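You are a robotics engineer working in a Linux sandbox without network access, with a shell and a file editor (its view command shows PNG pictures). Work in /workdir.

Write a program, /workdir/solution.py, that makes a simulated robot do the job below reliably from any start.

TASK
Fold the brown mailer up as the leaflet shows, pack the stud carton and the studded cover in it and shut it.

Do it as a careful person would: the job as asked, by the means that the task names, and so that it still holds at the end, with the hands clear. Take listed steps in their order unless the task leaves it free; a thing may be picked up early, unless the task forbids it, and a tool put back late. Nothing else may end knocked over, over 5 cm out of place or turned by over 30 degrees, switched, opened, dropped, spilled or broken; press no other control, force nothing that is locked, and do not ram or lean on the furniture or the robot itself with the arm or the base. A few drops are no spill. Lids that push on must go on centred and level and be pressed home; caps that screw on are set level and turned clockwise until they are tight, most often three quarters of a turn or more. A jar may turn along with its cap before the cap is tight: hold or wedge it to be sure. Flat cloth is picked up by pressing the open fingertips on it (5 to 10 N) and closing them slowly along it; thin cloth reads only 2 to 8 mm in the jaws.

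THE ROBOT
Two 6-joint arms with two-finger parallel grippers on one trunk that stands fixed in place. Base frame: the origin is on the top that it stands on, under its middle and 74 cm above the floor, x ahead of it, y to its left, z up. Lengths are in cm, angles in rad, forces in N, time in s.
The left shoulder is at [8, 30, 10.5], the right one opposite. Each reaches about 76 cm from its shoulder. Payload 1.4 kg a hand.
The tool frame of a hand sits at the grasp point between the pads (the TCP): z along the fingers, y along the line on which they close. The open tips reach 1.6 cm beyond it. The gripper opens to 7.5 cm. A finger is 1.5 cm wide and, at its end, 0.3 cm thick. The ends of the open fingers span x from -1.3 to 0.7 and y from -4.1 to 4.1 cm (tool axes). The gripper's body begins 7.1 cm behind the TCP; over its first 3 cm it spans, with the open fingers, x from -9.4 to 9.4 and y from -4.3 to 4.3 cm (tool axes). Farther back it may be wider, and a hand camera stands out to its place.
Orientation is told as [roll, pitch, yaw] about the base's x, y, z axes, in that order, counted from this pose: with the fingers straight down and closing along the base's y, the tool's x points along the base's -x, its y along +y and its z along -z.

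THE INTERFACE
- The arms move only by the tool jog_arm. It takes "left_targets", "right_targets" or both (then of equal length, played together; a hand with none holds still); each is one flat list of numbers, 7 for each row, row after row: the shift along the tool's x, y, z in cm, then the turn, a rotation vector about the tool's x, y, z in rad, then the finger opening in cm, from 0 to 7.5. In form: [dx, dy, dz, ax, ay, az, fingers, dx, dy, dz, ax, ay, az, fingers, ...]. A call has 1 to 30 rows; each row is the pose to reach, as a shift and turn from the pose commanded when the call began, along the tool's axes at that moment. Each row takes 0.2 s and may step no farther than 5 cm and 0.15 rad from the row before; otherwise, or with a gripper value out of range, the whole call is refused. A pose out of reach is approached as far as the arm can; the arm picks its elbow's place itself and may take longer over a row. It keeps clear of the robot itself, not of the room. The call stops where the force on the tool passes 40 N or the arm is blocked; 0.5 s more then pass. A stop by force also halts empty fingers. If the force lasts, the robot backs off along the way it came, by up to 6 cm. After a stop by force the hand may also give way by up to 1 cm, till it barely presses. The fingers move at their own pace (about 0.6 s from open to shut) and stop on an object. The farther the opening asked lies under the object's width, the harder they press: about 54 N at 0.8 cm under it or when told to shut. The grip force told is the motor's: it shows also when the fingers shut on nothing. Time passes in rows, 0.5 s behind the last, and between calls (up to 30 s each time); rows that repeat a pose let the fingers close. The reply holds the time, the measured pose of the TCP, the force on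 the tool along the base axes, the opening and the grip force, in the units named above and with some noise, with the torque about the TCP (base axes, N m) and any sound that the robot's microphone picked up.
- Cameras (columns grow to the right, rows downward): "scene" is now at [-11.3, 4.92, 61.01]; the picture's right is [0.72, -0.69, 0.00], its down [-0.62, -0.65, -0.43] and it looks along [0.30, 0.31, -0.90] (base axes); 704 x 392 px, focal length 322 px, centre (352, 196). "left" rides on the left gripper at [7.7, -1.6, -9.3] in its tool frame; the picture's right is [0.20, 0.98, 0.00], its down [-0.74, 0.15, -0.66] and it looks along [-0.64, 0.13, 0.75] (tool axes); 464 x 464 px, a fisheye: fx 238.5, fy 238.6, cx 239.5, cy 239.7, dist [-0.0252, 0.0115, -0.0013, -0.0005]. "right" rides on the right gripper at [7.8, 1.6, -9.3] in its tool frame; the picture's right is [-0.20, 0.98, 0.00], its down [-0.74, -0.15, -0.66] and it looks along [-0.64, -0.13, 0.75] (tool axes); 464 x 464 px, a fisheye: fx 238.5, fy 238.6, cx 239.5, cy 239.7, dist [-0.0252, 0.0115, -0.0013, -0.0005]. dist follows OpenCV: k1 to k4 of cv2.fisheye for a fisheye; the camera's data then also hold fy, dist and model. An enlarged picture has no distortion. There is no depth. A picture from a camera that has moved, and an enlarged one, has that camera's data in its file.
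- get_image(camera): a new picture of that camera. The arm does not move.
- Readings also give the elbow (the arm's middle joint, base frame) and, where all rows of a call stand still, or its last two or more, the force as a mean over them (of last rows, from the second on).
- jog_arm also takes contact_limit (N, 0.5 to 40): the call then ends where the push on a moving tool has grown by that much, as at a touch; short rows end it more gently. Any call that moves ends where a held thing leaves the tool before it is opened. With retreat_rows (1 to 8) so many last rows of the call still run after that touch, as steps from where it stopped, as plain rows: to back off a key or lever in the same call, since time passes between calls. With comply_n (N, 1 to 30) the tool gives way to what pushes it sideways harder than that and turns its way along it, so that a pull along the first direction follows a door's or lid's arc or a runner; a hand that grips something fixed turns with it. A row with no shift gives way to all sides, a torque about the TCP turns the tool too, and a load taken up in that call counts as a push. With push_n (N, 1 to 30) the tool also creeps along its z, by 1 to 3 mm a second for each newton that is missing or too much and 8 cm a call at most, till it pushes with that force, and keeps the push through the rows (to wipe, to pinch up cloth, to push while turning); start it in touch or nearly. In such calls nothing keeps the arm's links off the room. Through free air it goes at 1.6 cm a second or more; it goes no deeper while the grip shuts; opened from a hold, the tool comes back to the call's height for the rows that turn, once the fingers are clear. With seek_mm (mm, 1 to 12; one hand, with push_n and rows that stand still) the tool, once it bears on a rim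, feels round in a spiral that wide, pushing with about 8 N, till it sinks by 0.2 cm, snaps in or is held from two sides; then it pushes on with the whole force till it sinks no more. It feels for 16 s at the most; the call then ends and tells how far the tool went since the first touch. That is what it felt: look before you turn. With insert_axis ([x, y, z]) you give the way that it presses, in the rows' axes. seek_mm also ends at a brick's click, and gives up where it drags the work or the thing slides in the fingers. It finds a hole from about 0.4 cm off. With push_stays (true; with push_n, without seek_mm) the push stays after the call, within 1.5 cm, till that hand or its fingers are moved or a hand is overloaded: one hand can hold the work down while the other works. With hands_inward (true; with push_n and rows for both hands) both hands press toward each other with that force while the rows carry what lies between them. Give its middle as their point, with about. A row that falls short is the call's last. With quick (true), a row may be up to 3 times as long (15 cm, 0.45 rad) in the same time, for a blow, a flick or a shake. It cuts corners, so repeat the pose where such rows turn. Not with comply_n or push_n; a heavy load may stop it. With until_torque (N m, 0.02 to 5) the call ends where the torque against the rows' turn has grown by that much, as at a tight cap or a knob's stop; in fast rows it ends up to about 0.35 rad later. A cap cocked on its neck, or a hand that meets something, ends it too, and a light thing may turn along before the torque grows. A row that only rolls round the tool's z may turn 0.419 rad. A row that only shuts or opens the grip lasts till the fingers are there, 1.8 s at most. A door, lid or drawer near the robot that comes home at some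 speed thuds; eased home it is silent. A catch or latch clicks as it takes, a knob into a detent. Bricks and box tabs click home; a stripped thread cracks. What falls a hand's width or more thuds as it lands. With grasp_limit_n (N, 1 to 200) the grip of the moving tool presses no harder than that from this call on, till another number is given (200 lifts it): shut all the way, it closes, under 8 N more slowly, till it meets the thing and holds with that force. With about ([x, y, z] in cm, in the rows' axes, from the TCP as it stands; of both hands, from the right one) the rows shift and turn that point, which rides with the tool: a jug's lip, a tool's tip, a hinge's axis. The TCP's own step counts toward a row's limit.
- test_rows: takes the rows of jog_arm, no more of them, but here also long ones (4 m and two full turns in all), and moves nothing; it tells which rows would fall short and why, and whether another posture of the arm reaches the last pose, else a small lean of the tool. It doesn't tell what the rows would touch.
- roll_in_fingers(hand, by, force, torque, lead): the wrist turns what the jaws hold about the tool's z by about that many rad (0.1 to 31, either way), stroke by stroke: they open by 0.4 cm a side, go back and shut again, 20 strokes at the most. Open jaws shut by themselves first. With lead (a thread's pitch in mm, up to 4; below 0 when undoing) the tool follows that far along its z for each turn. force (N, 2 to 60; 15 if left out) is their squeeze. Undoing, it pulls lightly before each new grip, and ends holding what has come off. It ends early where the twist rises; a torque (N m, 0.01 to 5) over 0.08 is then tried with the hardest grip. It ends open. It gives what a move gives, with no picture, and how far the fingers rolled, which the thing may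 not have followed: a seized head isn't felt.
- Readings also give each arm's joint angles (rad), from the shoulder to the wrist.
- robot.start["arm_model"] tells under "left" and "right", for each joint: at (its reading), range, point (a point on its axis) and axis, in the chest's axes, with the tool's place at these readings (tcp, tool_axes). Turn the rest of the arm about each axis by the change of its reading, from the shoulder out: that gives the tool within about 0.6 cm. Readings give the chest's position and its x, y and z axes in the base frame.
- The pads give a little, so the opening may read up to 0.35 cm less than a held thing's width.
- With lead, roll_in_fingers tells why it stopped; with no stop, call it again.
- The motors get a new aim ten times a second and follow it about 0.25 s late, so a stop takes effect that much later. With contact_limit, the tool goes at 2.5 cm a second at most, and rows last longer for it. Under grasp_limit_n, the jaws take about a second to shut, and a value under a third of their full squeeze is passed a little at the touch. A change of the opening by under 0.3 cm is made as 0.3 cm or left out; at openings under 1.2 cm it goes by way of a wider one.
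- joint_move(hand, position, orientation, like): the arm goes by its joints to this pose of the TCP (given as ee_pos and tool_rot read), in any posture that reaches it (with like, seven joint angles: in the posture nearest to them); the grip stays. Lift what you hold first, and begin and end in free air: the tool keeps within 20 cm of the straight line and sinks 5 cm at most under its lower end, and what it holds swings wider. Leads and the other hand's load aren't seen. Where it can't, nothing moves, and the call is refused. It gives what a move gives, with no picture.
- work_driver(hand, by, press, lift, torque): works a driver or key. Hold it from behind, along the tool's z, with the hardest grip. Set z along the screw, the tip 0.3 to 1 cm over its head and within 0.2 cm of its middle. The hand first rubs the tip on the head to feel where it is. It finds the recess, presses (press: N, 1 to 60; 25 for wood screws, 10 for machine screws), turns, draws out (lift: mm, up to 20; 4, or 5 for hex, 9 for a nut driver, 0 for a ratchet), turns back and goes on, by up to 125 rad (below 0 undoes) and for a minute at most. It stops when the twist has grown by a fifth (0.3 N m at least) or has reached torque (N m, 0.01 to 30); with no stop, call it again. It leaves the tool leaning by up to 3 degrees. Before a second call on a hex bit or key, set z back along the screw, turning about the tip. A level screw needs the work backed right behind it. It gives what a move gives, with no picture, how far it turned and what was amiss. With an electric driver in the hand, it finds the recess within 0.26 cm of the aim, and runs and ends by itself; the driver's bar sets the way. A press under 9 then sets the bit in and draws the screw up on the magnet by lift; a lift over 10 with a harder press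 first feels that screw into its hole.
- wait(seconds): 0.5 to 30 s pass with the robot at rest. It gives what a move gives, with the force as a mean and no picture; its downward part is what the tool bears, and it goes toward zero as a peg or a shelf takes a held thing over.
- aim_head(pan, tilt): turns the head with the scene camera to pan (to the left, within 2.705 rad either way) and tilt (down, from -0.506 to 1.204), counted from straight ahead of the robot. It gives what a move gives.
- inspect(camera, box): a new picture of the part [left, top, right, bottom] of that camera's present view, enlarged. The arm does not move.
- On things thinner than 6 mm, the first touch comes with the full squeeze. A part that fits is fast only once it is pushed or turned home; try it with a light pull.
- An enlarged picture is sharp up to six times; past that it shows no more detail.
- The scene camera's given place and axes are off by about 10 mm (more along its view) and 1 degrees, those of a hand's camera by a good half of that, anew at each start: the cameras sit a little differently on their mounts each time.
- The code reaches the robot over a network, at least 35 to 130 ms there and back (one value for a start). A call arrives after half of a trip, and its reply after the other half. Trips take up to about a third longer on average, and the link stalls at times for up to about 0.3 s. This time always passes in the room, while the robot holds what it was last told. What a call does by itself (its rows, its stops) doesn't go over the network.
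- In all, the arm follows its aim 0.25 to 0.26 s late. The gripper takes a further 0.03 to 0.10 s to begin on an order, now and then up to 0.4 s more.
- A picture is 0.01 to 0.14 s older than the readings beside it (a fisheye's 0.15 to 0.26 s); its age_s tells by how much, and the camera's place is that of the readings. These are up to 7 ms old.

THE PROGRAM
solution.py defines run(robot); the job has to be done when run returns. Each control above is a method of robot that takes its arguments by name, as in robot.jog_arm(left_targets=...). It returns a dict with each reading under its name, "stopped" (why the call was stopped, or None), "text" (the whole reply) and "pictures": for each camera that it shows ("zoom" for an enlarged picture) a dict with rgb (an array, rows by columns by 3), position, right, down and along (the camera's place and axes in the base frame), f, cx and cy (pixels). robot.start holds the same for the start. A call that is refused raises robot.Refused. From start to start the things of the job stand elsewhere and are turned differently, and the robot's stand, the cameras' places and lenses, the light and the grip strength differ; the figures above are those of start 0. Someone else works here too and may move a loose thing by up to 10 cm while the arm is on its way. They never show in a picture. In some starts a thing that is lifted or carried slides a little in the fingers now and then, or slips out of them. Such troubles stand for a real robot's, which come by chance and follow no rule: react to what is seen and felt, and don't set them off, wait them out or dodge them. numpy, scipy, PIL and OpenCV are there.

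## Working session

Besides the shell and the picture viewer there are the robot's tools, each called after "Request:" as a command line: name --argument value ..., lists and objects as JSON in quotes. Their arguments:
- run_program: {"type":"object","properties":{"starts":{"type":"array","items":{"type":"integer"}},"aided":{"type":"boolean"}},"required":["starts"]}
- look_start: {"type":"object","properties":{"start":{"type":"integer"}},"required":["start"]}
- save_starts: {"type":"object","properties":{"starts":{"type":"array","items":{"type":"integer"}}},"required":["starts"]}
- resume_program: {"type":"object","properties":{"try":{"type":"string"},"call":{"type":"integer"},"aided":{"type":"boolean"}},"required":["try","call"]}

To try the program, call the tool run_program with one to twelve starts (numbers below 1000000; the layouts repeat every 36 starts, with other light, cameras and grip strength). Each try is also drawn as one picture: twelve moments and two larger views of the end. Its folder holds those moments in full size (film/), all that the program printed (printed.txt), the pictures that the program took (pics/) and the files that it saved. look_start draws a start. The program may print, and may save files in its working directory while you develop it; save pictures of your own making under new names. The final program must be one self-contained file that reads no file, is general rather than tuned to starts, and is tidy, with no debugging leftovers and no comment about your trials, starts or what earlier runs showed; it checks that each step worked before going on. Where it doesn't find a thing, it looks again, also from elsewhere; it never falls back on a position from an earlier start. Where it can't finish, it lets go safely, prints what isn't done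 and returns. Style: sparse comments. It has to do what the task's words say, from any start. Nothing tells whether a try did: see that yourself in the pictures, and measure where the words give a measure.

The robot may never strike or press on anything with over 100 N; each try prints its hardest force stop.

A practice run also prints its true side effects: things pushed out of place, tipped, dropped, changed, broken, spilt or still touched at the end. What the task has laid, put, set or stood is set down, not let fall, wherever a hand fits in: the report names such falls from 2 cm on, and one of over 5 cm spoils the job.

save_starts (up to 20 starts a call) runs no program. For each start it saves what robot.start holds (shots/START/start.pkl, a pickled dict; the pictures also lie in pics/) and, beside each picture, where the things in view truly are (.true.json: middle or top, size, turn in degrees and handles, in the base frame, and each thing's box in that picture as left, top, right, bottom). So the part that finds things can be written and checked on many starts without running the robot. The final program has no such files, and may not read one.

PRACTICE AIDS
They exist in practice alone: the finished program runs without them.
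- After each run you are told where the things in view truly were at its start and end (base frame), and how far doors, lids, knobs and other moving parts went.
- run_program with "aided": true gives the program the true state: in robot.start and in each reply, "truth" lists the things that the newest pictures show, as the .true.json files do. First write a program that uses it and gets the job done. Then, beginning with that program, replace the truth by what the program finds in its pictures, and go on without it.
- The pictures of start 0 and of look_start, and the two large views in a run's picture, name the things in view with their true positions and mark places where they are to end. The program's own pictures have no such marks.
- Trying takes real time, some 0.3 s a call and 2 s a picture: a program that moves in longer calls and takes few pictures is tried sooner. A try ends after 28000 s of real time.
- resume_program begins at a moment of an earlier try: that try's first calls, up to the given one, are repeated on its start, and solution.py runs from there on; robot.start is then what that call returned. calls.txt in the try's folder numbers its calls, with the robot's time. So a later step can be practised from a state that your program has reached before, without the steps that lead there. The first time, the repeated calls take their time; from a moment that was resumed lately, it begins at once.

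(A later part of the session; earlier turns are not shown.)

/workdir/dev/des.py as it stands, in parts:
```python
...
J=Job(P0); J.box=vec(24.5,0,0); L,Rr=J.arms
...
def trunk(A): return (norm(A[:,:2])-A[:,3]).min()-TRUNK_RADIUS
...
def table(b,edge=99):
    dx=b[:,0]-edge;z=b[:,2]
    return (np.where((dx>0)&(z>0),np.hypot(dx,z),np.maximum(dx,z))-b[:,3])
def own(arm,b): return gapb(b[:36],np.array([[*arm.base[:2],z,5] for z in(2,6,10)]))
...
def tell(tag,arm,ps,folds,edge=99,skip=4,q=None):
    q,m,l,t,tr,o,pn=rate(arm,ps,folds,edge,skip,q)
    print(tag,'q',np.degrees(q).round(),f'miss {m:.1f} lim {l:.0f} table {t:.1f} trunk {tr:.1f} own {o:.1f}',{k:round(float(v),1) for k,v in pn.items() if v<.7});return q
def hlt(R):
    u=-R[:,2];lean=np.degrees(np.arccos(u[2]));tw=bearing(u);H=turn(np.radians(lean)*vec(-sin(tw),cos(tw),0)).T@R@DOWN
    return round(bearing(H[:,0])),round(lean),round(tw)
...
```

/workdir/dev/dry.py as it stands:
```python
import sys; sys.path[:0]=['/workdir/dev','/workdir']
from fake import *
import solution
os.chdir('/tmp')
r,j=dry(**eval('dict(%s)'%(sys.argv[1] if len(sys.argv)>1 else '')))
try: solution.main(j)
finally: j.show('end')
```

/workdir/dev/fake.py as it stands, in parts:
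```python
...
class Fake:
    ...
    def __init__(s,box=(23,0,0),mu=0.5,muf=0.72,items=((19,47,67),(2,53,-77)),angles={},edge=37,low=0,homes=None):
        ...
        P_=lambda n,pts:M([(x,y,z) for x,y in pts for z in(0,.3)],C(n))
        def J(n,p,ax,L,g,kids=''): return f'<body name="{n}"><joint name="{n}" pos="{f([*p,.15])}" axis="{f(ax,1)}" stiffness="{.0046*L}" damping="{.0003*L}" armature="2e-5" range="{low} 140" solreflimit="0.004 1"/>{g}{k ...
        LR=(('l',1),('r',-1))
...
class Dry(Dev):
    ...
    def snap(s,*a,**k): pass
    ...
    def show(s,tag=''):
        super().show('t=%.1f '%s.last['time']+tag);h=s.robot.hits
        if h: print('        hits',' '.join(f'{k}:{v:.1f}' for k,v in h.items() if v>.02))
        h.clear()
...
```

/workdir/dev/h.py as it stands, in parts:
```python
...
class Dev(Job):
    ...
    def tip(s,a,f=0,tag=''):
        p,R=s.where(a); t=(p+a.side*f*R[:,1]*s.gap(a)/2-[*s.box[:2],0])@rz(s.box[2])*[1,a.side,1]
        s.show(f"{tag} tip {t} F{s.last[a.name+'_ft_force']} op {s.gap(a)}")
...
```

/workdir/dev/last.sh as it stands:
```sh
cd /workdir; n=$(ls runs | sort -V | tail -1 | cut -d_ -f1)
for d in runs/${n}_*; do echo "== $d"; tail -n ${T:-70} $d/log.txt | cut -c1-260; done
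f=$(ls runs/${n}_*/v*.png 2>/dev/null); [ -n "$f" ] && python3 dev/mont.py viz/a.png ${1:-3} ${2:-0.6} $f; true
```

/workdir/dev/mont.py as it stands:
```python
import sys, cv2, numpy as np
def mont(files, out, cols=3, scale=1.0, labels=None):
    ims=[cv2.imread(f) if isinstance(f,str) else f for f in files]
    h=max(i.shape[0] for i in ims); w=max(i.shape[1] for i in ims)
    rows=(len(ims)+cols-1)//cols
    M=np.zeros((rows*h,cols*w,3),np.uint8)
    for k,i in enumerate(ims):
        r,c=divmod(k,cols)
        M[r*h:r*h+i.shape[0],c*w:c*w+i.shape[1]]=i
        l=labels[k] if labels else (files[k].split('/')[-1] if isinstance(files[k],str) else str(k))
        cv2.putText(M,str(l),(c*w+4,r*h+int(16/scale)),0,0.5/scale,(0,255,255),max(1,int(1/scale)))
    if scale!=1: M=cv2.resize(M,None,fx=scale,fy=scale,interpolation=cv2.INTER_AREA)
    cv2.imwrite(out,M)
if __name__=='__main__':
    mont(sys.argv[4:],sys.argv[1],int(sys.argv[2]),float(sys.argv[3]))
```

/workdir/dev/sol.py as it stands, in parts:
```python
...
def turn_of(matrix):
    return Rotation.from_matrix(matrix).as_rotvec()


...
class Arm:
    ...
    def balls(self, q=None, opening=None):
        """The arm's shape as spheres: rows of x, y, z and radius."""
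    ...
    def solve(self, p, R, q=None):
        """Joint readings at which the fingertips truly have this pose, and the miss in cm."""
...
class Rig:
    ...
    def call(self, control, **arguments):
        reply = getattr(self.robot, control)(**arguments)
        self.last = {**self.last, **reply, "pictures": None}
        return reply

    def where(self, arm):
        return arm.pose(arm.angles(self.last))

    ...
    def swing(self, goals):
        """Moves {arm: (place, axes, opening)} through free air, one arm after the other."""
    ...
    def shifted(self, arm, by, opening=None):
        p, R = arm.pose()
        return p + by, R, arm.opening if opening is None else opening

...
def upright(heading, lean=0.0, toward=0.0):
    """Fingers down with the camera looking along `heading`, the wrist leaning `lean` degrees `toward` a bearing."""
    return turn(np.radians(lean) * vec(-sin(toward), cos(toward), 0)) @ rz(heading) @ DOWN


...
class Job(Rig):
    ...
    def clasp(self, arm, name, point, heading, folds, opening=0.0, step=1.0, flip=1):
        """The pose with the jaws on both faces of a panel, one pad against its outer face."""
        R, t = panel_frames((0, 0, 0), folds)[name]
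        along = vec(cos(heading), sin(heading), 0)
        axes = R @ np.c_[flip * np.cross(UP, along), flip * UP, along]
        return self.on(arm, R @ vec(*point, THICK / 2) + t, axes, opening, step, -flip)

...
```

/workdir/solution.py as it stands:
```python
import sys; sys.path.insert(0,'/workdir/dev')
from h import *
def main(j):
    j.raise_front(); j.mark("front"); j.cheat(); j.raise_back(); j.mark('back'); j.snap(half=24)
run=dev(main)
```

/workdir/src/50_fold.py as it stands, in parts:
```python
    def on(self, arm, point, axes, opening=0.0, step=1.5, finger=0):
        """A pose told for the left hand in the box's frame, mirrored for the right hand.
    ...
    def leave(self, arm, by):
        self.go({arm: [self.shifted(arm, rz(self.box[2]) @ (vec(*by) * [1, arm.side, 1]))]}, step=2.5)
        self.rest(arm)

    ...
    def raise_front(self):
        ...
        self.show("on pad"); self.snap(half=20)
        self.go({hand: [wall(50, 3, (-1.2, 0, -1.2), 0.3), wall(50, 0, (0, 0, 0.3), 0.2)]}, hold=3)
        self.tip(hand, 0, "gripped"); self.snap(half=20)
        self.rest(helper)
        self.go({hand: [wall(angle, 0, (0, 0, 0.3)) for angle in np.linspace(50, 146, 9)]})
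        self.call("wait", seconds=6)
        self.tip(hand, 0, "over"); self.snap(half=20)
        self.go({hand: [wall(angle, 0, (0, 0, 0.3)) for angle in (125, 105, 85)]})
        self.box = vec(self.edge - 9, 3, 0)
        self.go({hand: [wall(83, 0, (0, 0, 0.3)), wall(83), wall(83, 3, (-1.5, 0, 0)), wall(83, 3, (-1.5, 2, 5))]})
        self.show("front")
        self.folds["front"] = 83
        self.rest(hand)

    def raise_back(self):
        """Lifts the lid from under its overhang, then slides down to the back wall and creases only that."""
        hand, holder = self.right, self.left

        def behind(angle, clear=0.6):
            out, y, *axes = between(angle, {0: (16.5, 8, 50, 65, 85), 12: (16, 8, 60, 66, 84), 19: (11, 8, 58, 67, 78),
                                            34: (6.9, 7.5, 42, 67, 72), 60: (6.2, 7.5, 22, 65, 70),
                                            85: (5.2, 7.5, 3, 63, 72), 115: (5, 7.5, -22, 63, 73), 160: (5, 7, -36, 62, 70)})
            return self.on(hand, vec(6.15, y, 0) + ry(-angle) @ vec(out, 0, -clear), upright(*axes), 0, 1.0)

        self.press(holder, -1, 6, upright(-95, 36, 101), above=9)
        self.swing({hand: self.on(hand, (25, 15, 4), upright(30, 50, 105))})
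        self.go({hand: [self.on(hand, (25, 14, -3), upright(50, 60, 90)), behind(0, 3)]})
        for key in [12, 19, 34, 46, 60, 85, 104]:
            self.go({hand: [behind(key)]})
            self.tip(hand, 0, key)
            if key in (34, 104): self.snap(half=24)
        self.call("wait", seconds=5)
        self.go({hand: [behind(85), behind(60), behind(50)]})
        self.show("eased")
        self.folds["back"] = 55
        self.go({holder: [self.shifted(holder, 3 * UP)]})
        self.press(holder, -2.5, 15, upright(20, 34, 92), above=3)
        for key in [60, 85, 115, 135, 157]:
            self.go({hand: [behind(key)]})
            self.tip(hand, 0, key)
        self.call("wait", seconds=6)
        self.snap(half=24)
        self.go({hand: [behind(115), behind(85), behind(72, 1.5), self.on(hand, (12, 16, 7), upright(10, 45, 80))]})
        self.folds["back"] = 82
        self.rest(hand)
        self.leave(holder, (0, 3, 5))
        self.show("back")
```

Request:
resume_program --try "039_start13" --call 153 --aided true

```text
start 13: the program ran to its end; ended at 418 s after 48 calls; force stops 0; side effects: none; picture: runs/041_start13/film.png
truly, at the start (base frame, cm): brown mailer middle [21.8, 1.4, 0.2], turned 79.0 degrees; stud carton middle [9.1, 60.9, 1.0], turned -2.0 degrees; brown mailer inside top [21.4, 1.5, 0.3], turned 79.0 degrees; studded cover middle [19.3, 36.6, 0.9], turned -129.0 degrees; brown mailer left front ear middle [28.2, -13.3, 0.2], turned to -0.0 degrees (shut 90.0, open 0.0); brown mailer left inner wall middle [17.9, -18.8, 0.2], turned to 0.0 degrees (shut 90.0, open 0.0); brown mailer left wall top middle [18.6, -15.6, 0.2], turned to 0.0 degrees (shut 90.0, open 0.0); brown mailer left outer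 wall middle [19.2, -12.2, 0.2], turned to 0.0 degrees (shut 90.0, open 0.0); brown mailer front wall middle [30.8, -0.3, 0.2], turned to 0.0 degrees (shut 90.0, open 0.0); brown mailer left back ear middle [10.4, -9.9, 0.2], turned to 0.0 degrees (shut 90.0, open 0.0); brown mailer right inner wall middle [25.6, 21.7, 0.2], turned to 0.0 degrees (shut 90.0, open 0.0); brown mailer back wall middle [12.7, 3.1, 0.2], turned to -0.0 degrees (shut 90.0, open 0.0); brown mailer right front ear middle [33.2, 12.7, 0.2], turned to -0.0 degrees (shut 90.0, open 0.0); brown mailer right wall top middle [25.0, 18.4, 0.2], turned to 0.0 degrees (shut 90.0, open 0.0)
truly, at the end (base frame, cm): brown mailer middle [22.5, 1.8, 0.2], turned -117.0 degrees; stud carton middle [9.1, 60.9, 1.0], turned -2.0 degrees; brown mailer inside top [22.8, 1.7, 0.3], turned -117.0 degrees; studded cover middle [19.3, 36.6, 0.9], turned -129.0 degrees; brown mailer left inner wall middle [31.7, 20.3, 0.2], turned to -0.0 degrees (shut 90.0, open 0.0); brown mailer left front ear middle [22.5, 16.7, 3.0], turned to -1.0 degrees (shut 90.0, open 0.0); brown mailer left wall top middle [30.2, 17.3, 0.2], turned to 1.2 degrees (shut 90.0, open 0.0); brown mailer right lid wing middle [33.4, -16.0, 4.4], turned to -52.8 degrees (shut 90.0, open 0.0); brown mailer right back ear middle [24.3, -13.9, 1.5], turned to 0.5 degrees (shut 90.0, open 0.0); brown mailer left outer wall middle [28.7, 14.3, 0.2], turned to -0.0 degrees (shut 90.0, open 0.0); brown mailer right inner wall middle [13.2, -16.6, 0.2], turned to -0.0 degrees (shut 90.0, open 0.0); brown mailer right wall top middle [14.7, -13.6, 0.2], turned to 0.4 degrees (shut 90.0, open 0.0); brown mailer right outer wall middle [16.2, -10.6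, 0.2], turned to 0.0 degrees (shut 90.0, open 0.0); brown mailer left back ear middle [36.2, 9.8, 1.5], turned to 0.5 degrees (shut 90.0, open 0.0); brown mailer tuck flap middle [44.3, -9.1, 10.1], turned to 0.5 degrees (shut 90.0, open 0.0); brown mailer lid middle [37.5, -5.7, 5.9], turned to 0.6 degrees (shut 90.0, open 0.0)
truly, parts that move: brown mailer left front ear turns from 90 (shut) to 0 (open) degrees: -0 at the start, -6.7 to 0.9 on the way, -1 at the end; brown mailer left inner wall turns from 90 (shut) to 0 (open) degrees: 0 at the start, 0 to 0 on the way, -0 at the end; brown mailer left wall top turns from 90 (shut) to 0 (open) degrees: 0 at the start, 0 to 1.6 on the way, 1.2 at the end; brown mailer left outer wall turns from 90 (shut) to 0 (open) degrees: 0 at the start, -0.2 to 1.3 on the way, -0 at the end; brown mailer front wall turns from 90 (shut) to 0 (open) degrees: 0 at the start, 0 to 139.4 on the way, 81 at the end; brown mailer left back ear turns from 90 (shut) to 0 (open) degrees: 0 at the start, 0 to 0.5 on the way, 0.5 at the end; brown mailer right inner wall turns from 90 (shut) to 0 (open) degrees: 0 at the start, 0 to 0 on the way, -0 at the end; brown mailer back wall turns from 90 (shut) to 0 (open) degrees: -0 at the start, -0.6 to 61.9 on the way, 28.1 at the end
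```

```bash
cd /workdir; sh dev/last.sh 4 0.5
```

```text
== runs/041_start13
nearest state /workdir/states/s13_302.0.pkl 302.1
[157] tipped box [26.3  0.8  0. ] tilt 9 LID=-2
[161] on pad box [26.3  0.7  0. ] tilt 7 LID=-2
   [163] TIGHT arms 20.5 trunk 0.0
[163] gripped tip [-7.53  6.49  3.53] F[-0.9, 0.0, -1.0] op 0.26 box [27.2  0.9  1. ] tilt 4 FW=43 BW=3
   [165] TIGHT arms 23.9 trunk 0.1
   [166] TIGHT arms 29.8 trunk 0.1
[167] over tip [-2.92  6.33  2.94] F[-1.5, 0.3, 3.2] op 0.26 box [26.6  0.4 -1. ] tilt 3 FW=139 BW=3 lFE=-7 rFE=-7
[170] front box [28.6  2.6 -1. ]  FW=82
[171] MARK front t=354 box [28.6  2.6 -1. ]  FW=82
[176] 12 tip [21.97  8.47  1.11] F[2.8, -0.9, -3.1] op 0.0 box [29.9  1.2  0. ]  FW=81 BW=10 LID=7 rWG=12
[177] 19 tip [18.69  9.17  3.33] F[7.3, -3.0, -0.4] op 0.0 box [29.4  1.1 -2. ]  FW=81 BW=15 LID=12 rWG=17
[178] 34 tip [12.96  7.86  3.05] F[5.8, -2.3, -2.7] op 0.0 box [28.6  1.  -5. ]  FW=81 BW=29 LID=8 rWG=9
[180] 46 tip [11.67  8.    3.5 ] F[3.3, -0.9, -2.9] op 0.0 box [28.4  1.  -6. ]  FW=81 BW=34 LID=9 rWG=6
[181] 60 tip [10.39  7.99  4.37] F[7.7, -2.3, -2.9] op 0.0 box [28.2  0.9 -7. ]  FW=81 BW=43 LID=8 rWG=6
[182] 85 tip [8.03 7.83 4.63] F[7.0, -1.7, -1.5] op 0.0 box [ 27.6   0.7 -11. ]  FW=81 BW=55 LID=6 rWG=5
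[183] 104 tip [6.45 7.83 4.55] F[5.5, -1.1, -0.2] op 0.0 box [ 27.1   0.6 -14. ]  FW=81 BW=62 LID=6 rWG=4
[186] eased box [28.7  0.8 -7. ]  FW=81 BW=44 LID=3 rWG=6
[190] 60 tip [9.95 7.66 4.47] F[6.5, -0.8, -2.4] op 0.0 box [ 26.4   0.9 -13. ]  FW=81 BW=40 LID=2 rWG=5
[191] 85 tip [7.59 7.8  5.07] F[6.0, -2.2, 1.5] op 0.0 box [ 25.3   0.8 -16. ]  FW=81 BW=48 LID=4 rWG=-2
[192] 115 tip [5.3  8.22 5.16] F[7.0, -4.7, 2.5] op 0.0 box [ 23.3   1.1 -23. ]  FW=81 BW=51 LID=4 rWG=-30
[193] 135 tip [3.96 8.21 4.69] F[6.2, -7.2, 4.9] op 0.0 box [ 22.4   1.5 -26. ]  FW=81 BW=51 LID=2 rWG=-41
[194] 157 tip [2.3  7.6  2.74] F[2.4, -4.7, 1.6] op 0.0 box [ 20.6   2.3 -33. ]  FW=81 BW=47 LID=-2 rWG=-90
[200] back box [ 22.5   1.8 -27. ]  FW=81 BW=28 rWG=-53
[200] MARK back t=418 box [ 22.5   1.8 -27. ]  FW=81 BW=28 rWG=-53
```

View /workdir/viz/a.png

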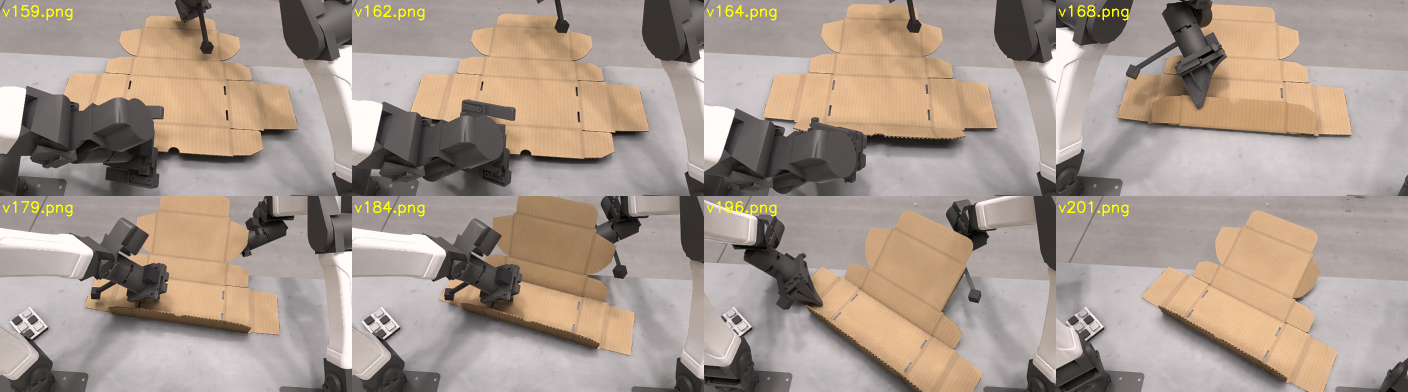

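```bash
cd /workdir; cat > /tmp/w4.py <<'E'
import sys; sys.path.insert(0,'/workdir/dev')
from des import *
EAR=('back ear',1)
def pose(x,b,e):
    J.box=vec(*x[:3]);f={'front':83,'back':b,EAR:x[3]}
    p,R,*_=J.clasp(L,EAR,(9.3,13),-90-e,f,0,1,-1)
    return (p+UP*np.interp(b,[15,40],[2.3,.3]),R,0),f
H=lambda x:np.maximum(x,0)
for e in(10,25):
  print('e',e);x=vec(27,0,0,40);q=None
  for b in(15,40,65,90,115,132,147):
    ps,f=pose(x,b,e);q,_=L.solve(*ps[:2],q)
    def res(v):
        y,qq=v[:4],v[4:];ps,f=pose(y,b,e);p,R=L.pose(qq);B_=L.balls(qq,0)
        return np.r_[5*(p-ps[0]),100*turn_of(R@ps[1].T),8*H(.35-np.minimum(qq-L.limits[0],L.limits[1]-qq)),H(np.where(B_[:,3]>2,3,1.)-table(B_))[4:],H(4-own(L,B_)),H(2-trunk(B_)),
          (y-x)*[.05,.05,.02,.01],H(y[0]-27)*.5,(y[3]-np.interp(b,[15,90,140],[35,0,-12]))*.04,(y[:3]-[27,0,0])*(b==15)*[1,.1,.3]]
    v=least_squares(res,np.r_[x,q],x_scale=np.r_[1,1,3,3,[.05]*6]).x;x,q=v[:4],v[4:];ps,f=pose(x,b,e)
    tell(f'{b} {x.round(0)} {hlt(ps[1])}',L,ps,f,skip=20,q=q)
E
python3 /tmp/w4.py
```

```text
e 10
15 [27. -0.  0. 35.] (-13, 54, 89) q [  6.  21. 110.  43.  37.  -4.] miss 0.0 lim 34 table 6.5 trunk 22.2 own 15.9 {}
40 [27. -0. -0. 25.] (-31, 64, 99) q [  3.  12. 130.  14.  28. -14.] miss 0.0 lim 25 table 3.0 trunk 22.1 own 13.3 {}
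65 [27. -1. -8. 54.] (-34, 60, 130) q [ 22. -13. 154. -18.  66.   2.] miss 0.0 lim 20 table 1.8 trunk 20.5 own 12.7 {('front ear', 1): 0.5}
90 [27. -6.  0.  6.] (-83, 80, 97) q [ 14.  10. 155. -47.  22. -25.] miss 0.0 lim 19 table -4.4 trunk 20.5 own 18.7 {}
115 [ 24. -11.  26. -61.] (-134, 59, 60) q [ 33.   8. 124.  42.  32. -97.] miss 0.0 lim 20 table 1.4 trunk 16.9 own 20.8 {}
132 [ 24. -11.  26. -42.] (-128, 55, 89) q [ 46. -18. 153.  -1.  55. -66.] miss 0.0 lim 21 table 2.7 trunk 10.6 own 15.2 {}
147 [ 27. -14.  18. -32.] (-139, 58, 99) q [ 50.  -8. 154. -20.  64. -75.] miss 0.0 lim 20 table 2.9 trunk 11.3 own 17.5 {}
e 25
15 [27. -2.  0. 37.] (-19, 50, 70) q [ 11.  35.  88.  67.  41. -13.] miss 0.0 lim 19 table 6.7 trunk 22.1 own 19.5 {}
40 [27. -2.  0. 24.] (-38, 56, 84) q [  9.  22. 111.  42.  34. -27.] miss 0.0 lim 31 table 5.3 trunk 22.1 own 16.0 {}
65 [27. -2.  0. 24.] (-52, 57, 101) q [ 11.   1. 135.  13.  39. -26.] miss 0.0 lim 35 table 2.8 trunk 20.2 own 13.5 {}
90 [27. -2.  0.  1.] (-88, 65, 92) q [  8.   4. 135.  21.  27. -67.] miss 0.0 lim 24 table -0.7 trunk 20.5 own 18.1 {}
115 [ 26.  -5.  11. -33.] (-125, 54, 82) q [ 20.  -3. 135.  33.  38. -97.] miss 0.0 lim 20 table 2.5 trunk 20.0 own 17.8 {}
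132 [ 26.  -5.   9. -25.] (-129, 55, 99) q [ 26. -18. 154.   5.  47. -88.] miss 0.0 lim 20 table 2.9 trunk 17.6 own 13.9 {}
147 [ 27.  -8.  -3. -22.] (-147, 59, 99) q [ 31.  -6. 154. -15.  49. -97.] miss 0.0 lim 20 table 3.0 trunk 17.3 own 16.6 {}
```

```bash
cd /workdir; python3 - <<'E'
s=open('src/50_fold.py').read()
s=s[:s.index('    def raise_back')].replace("self.box = vec(self.edge - 9, 3, 0)","self.box = vec(self.box[0], -2, 0)")
s+='''    def raise_back(self):
        """Lifts the overhanging flap to get hold of a back ear, and creases the back wall by that ear."""
        hand, helper, ear = self.left, self.right, ("back ear", 1)
        begin, end = self.box, vec(27, -9, 4)

        def wall(angle, bend, z, share=0.0, opening=0.0, out=0.0, step=1.0):
            self.box = begin + share * (end - begin)
            p, *rest = self.clasp(hand, ear, (9.6, 13.7), -115, {"back": angle, ear: bend}, opening, step, flip=-1)
            return p + rz(self.box[2]) @ vec(0.4 * out, out, z), *rest

        def flap(y, z, lean=65, step=1.5):
            return self.on(helper, (26, y, z), upright(lean - 18, lean, 160 - 1.1 * lean), 0, step)

        self.swing({helper: flap(13, 4, 50), hand: wall(12, 45, 3, opening=6, out=6)})
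        self.go({helper: [flap(12, -3, 60), flap(6.5, -3), flap(6.5, 6.5, step=0.6)], hand: [wall(12, 38, -2, opening=6, out=5)]})
        self.show("lifted"); self.snap(half=24)
        self.go({hand: [wall(12, 38, -2, opening=6, step=0.6)]})
        self.show("forked")
        self.go({hand: [wall(12, 38, -1.3, opening=3, step=0.3), wall(12, 38, 1.5, step=0.3)]}, hold=3)
        self.tip(hand, 0, "gripped"); self.snap(half=24)
        self.go({hand: [wall(35, 30, 2.3)]})
        self.show("35")
        self.folds["back"] = 35
        self.leave(helper, (0, 6, 0))
        for key in [(65, 22, 2.3), (90, 0, 2.6, 0.2), (115, -24, 1.6, 0.7), (132, -24, 0.5, 1), (148, -22, 0.3, 1)]:
            self.go({hand: [wall(*key)]})
            self.tip(hand, 0, key)
        self.call("wait", seconds=6)
        self.snap(half=24)
        self.go({hand: [wall(130, -26, 0.3, 1), wall(110, -30, 0.5, 0.7), wall(85, -30, 0.5, 0.3)]})
        self.show("back at rest")
        self.go({hand: [self.shifted(hand, 0, 3)]})
        self.folds["back"] = 82
        self.leave(hand, (2, 4, 4))
        self.show("back")
'''
open('src/50_fold.py','w').write(s)
s=open('dev/fake.py').read()
s=s.replace('range="{low} 140"','range="{-140 if n[1:] in("FE","BE","WG") else low} 140"')
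open('dev/fake.py','w').write(s)
E
sed -i 's/j.raise_front(); j.mark("front"); //' solution.py
python3 dev/dry.py "box=(27,-2,0),edge=38,angles={'FW':83}" 2>&1 | cut -c1-220
```

```text
[3] t=11.9 lifted box [27.3 -1.8  1.7] tilt 7 FW=83 BW=7 LID=7 FLAP=2
        hits r.f0/FLAP:0.2
[4] t=14.2 forked box [26.6 -2.4  1. ] tilt 7 FW=83 BW=7 lBE=5 LID=8 lWG=-2 FLAP=3
        hits r.f0/FLAP:0.5 l.f0/lBE:0.2 l.palm/lWG:0.8
[5] t=17.7 gripped tip [ 9.14 13.04  4.37] F[0, 0, 0] op 0.31 box [26.5 -1.6  1.5] tilt 9 FW=83 BW=4 lBE=40 lOW=2 lWG=34 FLAP=15
        hits l.f0/lBE:3.3 l.palm/lWG:0.1 r.f0/FLAP:0.6 l.f1/lBE:2.2 l.f0'/lWG:3.3 l.f1''/lWG:7.8 l.f0''/lWG:4.2 l.f0'''/lWG:4.4 l.f1'/lWG:5.8 l.f1'''/lWG:0.7
[6] t=19.2 35 box [26.7 -1.7  2.5] tilt 10 FW=83 BW=25 lBE=29 lWG=25 FLAP=4
        hits l.f0/lBE:4.2 l.f1/lBE:2.9 l.f0'/lWG:3.0 l.f0''/lWG:4.1 l.f0'''/lWG:4.2 l.f1'/lWG:5.8 l.f1''/lWG:7.7 l.f1'''/lWG:1.0 r.f0/FLAP:0.6
[9] t=25.3 (65, 22, 2.3) tip [ 6.38 13.39  6.08] F[0, 0, 0] op 0.26 box [26.9 -1.7  3. ] tilt 8 FW=83 BW=57 lBE=19 lWG=16 FLAP=4
        hits l.f0/lBE:4.0 l.f1/lBE:4.3 l.f0'/lWG:3.9 l.f0''/lWG:5.7 l.f0'''/lWG:3.9 l.f1'/lWG:5.3 l.f1''/lWG:6.4 l.f1'''/lWG:1.0
[10] t=27.0 (90, 0, 2.6, 0.2) tip [ 5.92 13.69  6.11] F[0, 0, 0] op 0.28 box [26.3 -2.4 -1.6] tilt 8 FW=83 BW=80 lBE=3 lWG=3 FLAP=4
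        hits l.f0/lBE:5.4 l.f1/lBE:5.2 l.f0'/lWG:4.6 l.f0''/lWG:5.4 l.f1'/lWG:5.5 l.f1''/lWG:4.5
[11] t=28.7 (115, -24, 1.6, 0.7) tip [ 5.82 13.34  5.6 ] F[0, 0, 0] op 0.26 box [25.4 -5.3 -8.2] tilt 3 FW=83 BW=111 lBE=-13 rBE=-2 rOW=2 lWG=-11 FLAP=5
        hits l.f0/lBE:4.8 l.f1/lBE:4.7 l.f0'/lWG:4.9 l.f0''/lWG:4.4 l.f1'/lWG:3.6 l.f1''/lWG:5.0 l.f0'''/lWG:1.4 l.f1'''/lWG:0.1
[12] t=29.8 (132, -24, 0.5, 1) tip [ 4.61 13.13  4.44] F[0, 0, 0] op 0.26 box [25.5 -8.3 -5. ] tilt 1 FW=83 BW=130 lBE=-16 rBE=-2 lWG=-14 FLAP=5
        hits l.f0/lBE:4.9 l.f1/lBE:5.6 l.f0'/lWG:4.9 l.f0''/lWG:4.4 l.f0'''/lWG:1.9 l.f1'/lWG:3.7 l.f1''/lWG:7.4 l.f1'''/lWG:4.1
[13] t=30.9 (148, -22, 0.3, 1) tip [ 3.7  13.02  3.85] F[0, 0, 0] op 0.32 box [25.5 -8.8 -4.1] tilt 2 FW=83 BW=140 lBE=-17 rBE=-10 LID=4 lWG=-14 FLAP=5
        hits l.f0/lBE:15.7 l.f1/lBE:15.0 l.f0'/lWG:1.4 l.f0''/lWG:5.4 l.f0'''/lWG:3.0 l.f1''/lWG:7.2 l.f1'''/lWG:3.7
[14] t=36.9 end box [25.3 -8.9 -5.8] tilt 4 FW=83 BW=140 lBE=-14 rBE=-10 LID=3 lWG=-12 FLAP=5
        hits l.f0/lBE:13.8 l.f1/lBE:14.7 l.f0'/lWG:1.7 l.f0''/lWG:3.5 l.f1''/lWG:2.4 l.f1'''/lWG:3.3 l.f0'''/lWG:0.9
Traceback (most recent call last):
  File "/workdir/dev/dry.py", line 6, in <module>
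    try: solution.main(j)
         ~~~~~~~~~~~~~^^^
  File "/workdir/solution.py", line 4, in main
    j.cheat(); j.raise_back(); j.mark('back'); j.snap(half=24)
               ~~~~~~~~~~~~^^
  File "/workdir/dev/sol.py", line 770, in raise_back
    self.go({hand: [wall(130, -26, 0.3, 1), wall(110, -30, 0.5, 0.7), wall(85, -30, 0.5, 0.3)]})
    ~~~~~~~^^^^^^^^^^^^^^^^^^^^^^^^^^^^^^^^^^^^^^^^^^^^^^^^^^^^^^^^^^^^^^^^^^^^^^^^^^^^^^^^^^^^^
  File "/workdir/dev/sol.py", line 239, in go
    rows[arm] += zip(arm.line(q, goal, count), np.linspace(opening, goal[2], count + 1)[1:])
                     ~~~~~~~~^^^^^^^^^^^^^^^^
  File "/workdir/dev/sol.py", line 169, in line
    raise Failed(f"the {self.name} arm cannot reach {np.round(goal[0], 1)}")
sol.Failed: the left arm cannot reach [34.8  9.3  3.9]
```

```bash
cd /workdir; ls; ls src dev; wc -l src/* dev/*; cat solution.py
```

```text
dev
pics
runs
shots
solution.py
src
start0
states
viz
dev:
__pycache__
cal1.pkl
cal1.py
cal2.py
cal3.py
des.py
dry.py
fake.py
h.py
kin.py
last.sh
lib.py
mont.py
ov.py
rect.py
s_prep.py
short.py
sol.py
vis.py

src:
10_core.py
15_box.py
20_vision.py
40_job.py
50_fold.py
    317 src/10_core.py
     65 src/15_box.py
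    124 src/20_vision.py
    143 src/40_job.py
    126 src/50_fold.py
      0 dev/__pycache__
   1170 dev/cal1.pkl
     20 dev/cal1.py
     31 dev/cal2.py
     47 dev/cal3.py
     49 dev/des.py
      7 dev/dry.py
    134 dev/fake.py
     81 dev/h.py
     38 dev/kin.py
      3 dev/last.sh
     91 dev/lib.py
     15 dev/mont.py
     13 dev/ov.py
     26 dev/rect.py
     11 dev/s_prep.py
      0 dev/short.py
    775 dev/sol.py
     56 dev/vis.py
   3342 total
import sys; sys.path.insert(0,'/workdir/dev')
from h import *
def main(j):
    j.cheat(); j.raise_back(); j.mark('back'); j.snap(half=24)
run=dev(main)wc: dev/__pycache__: Is a directory
```

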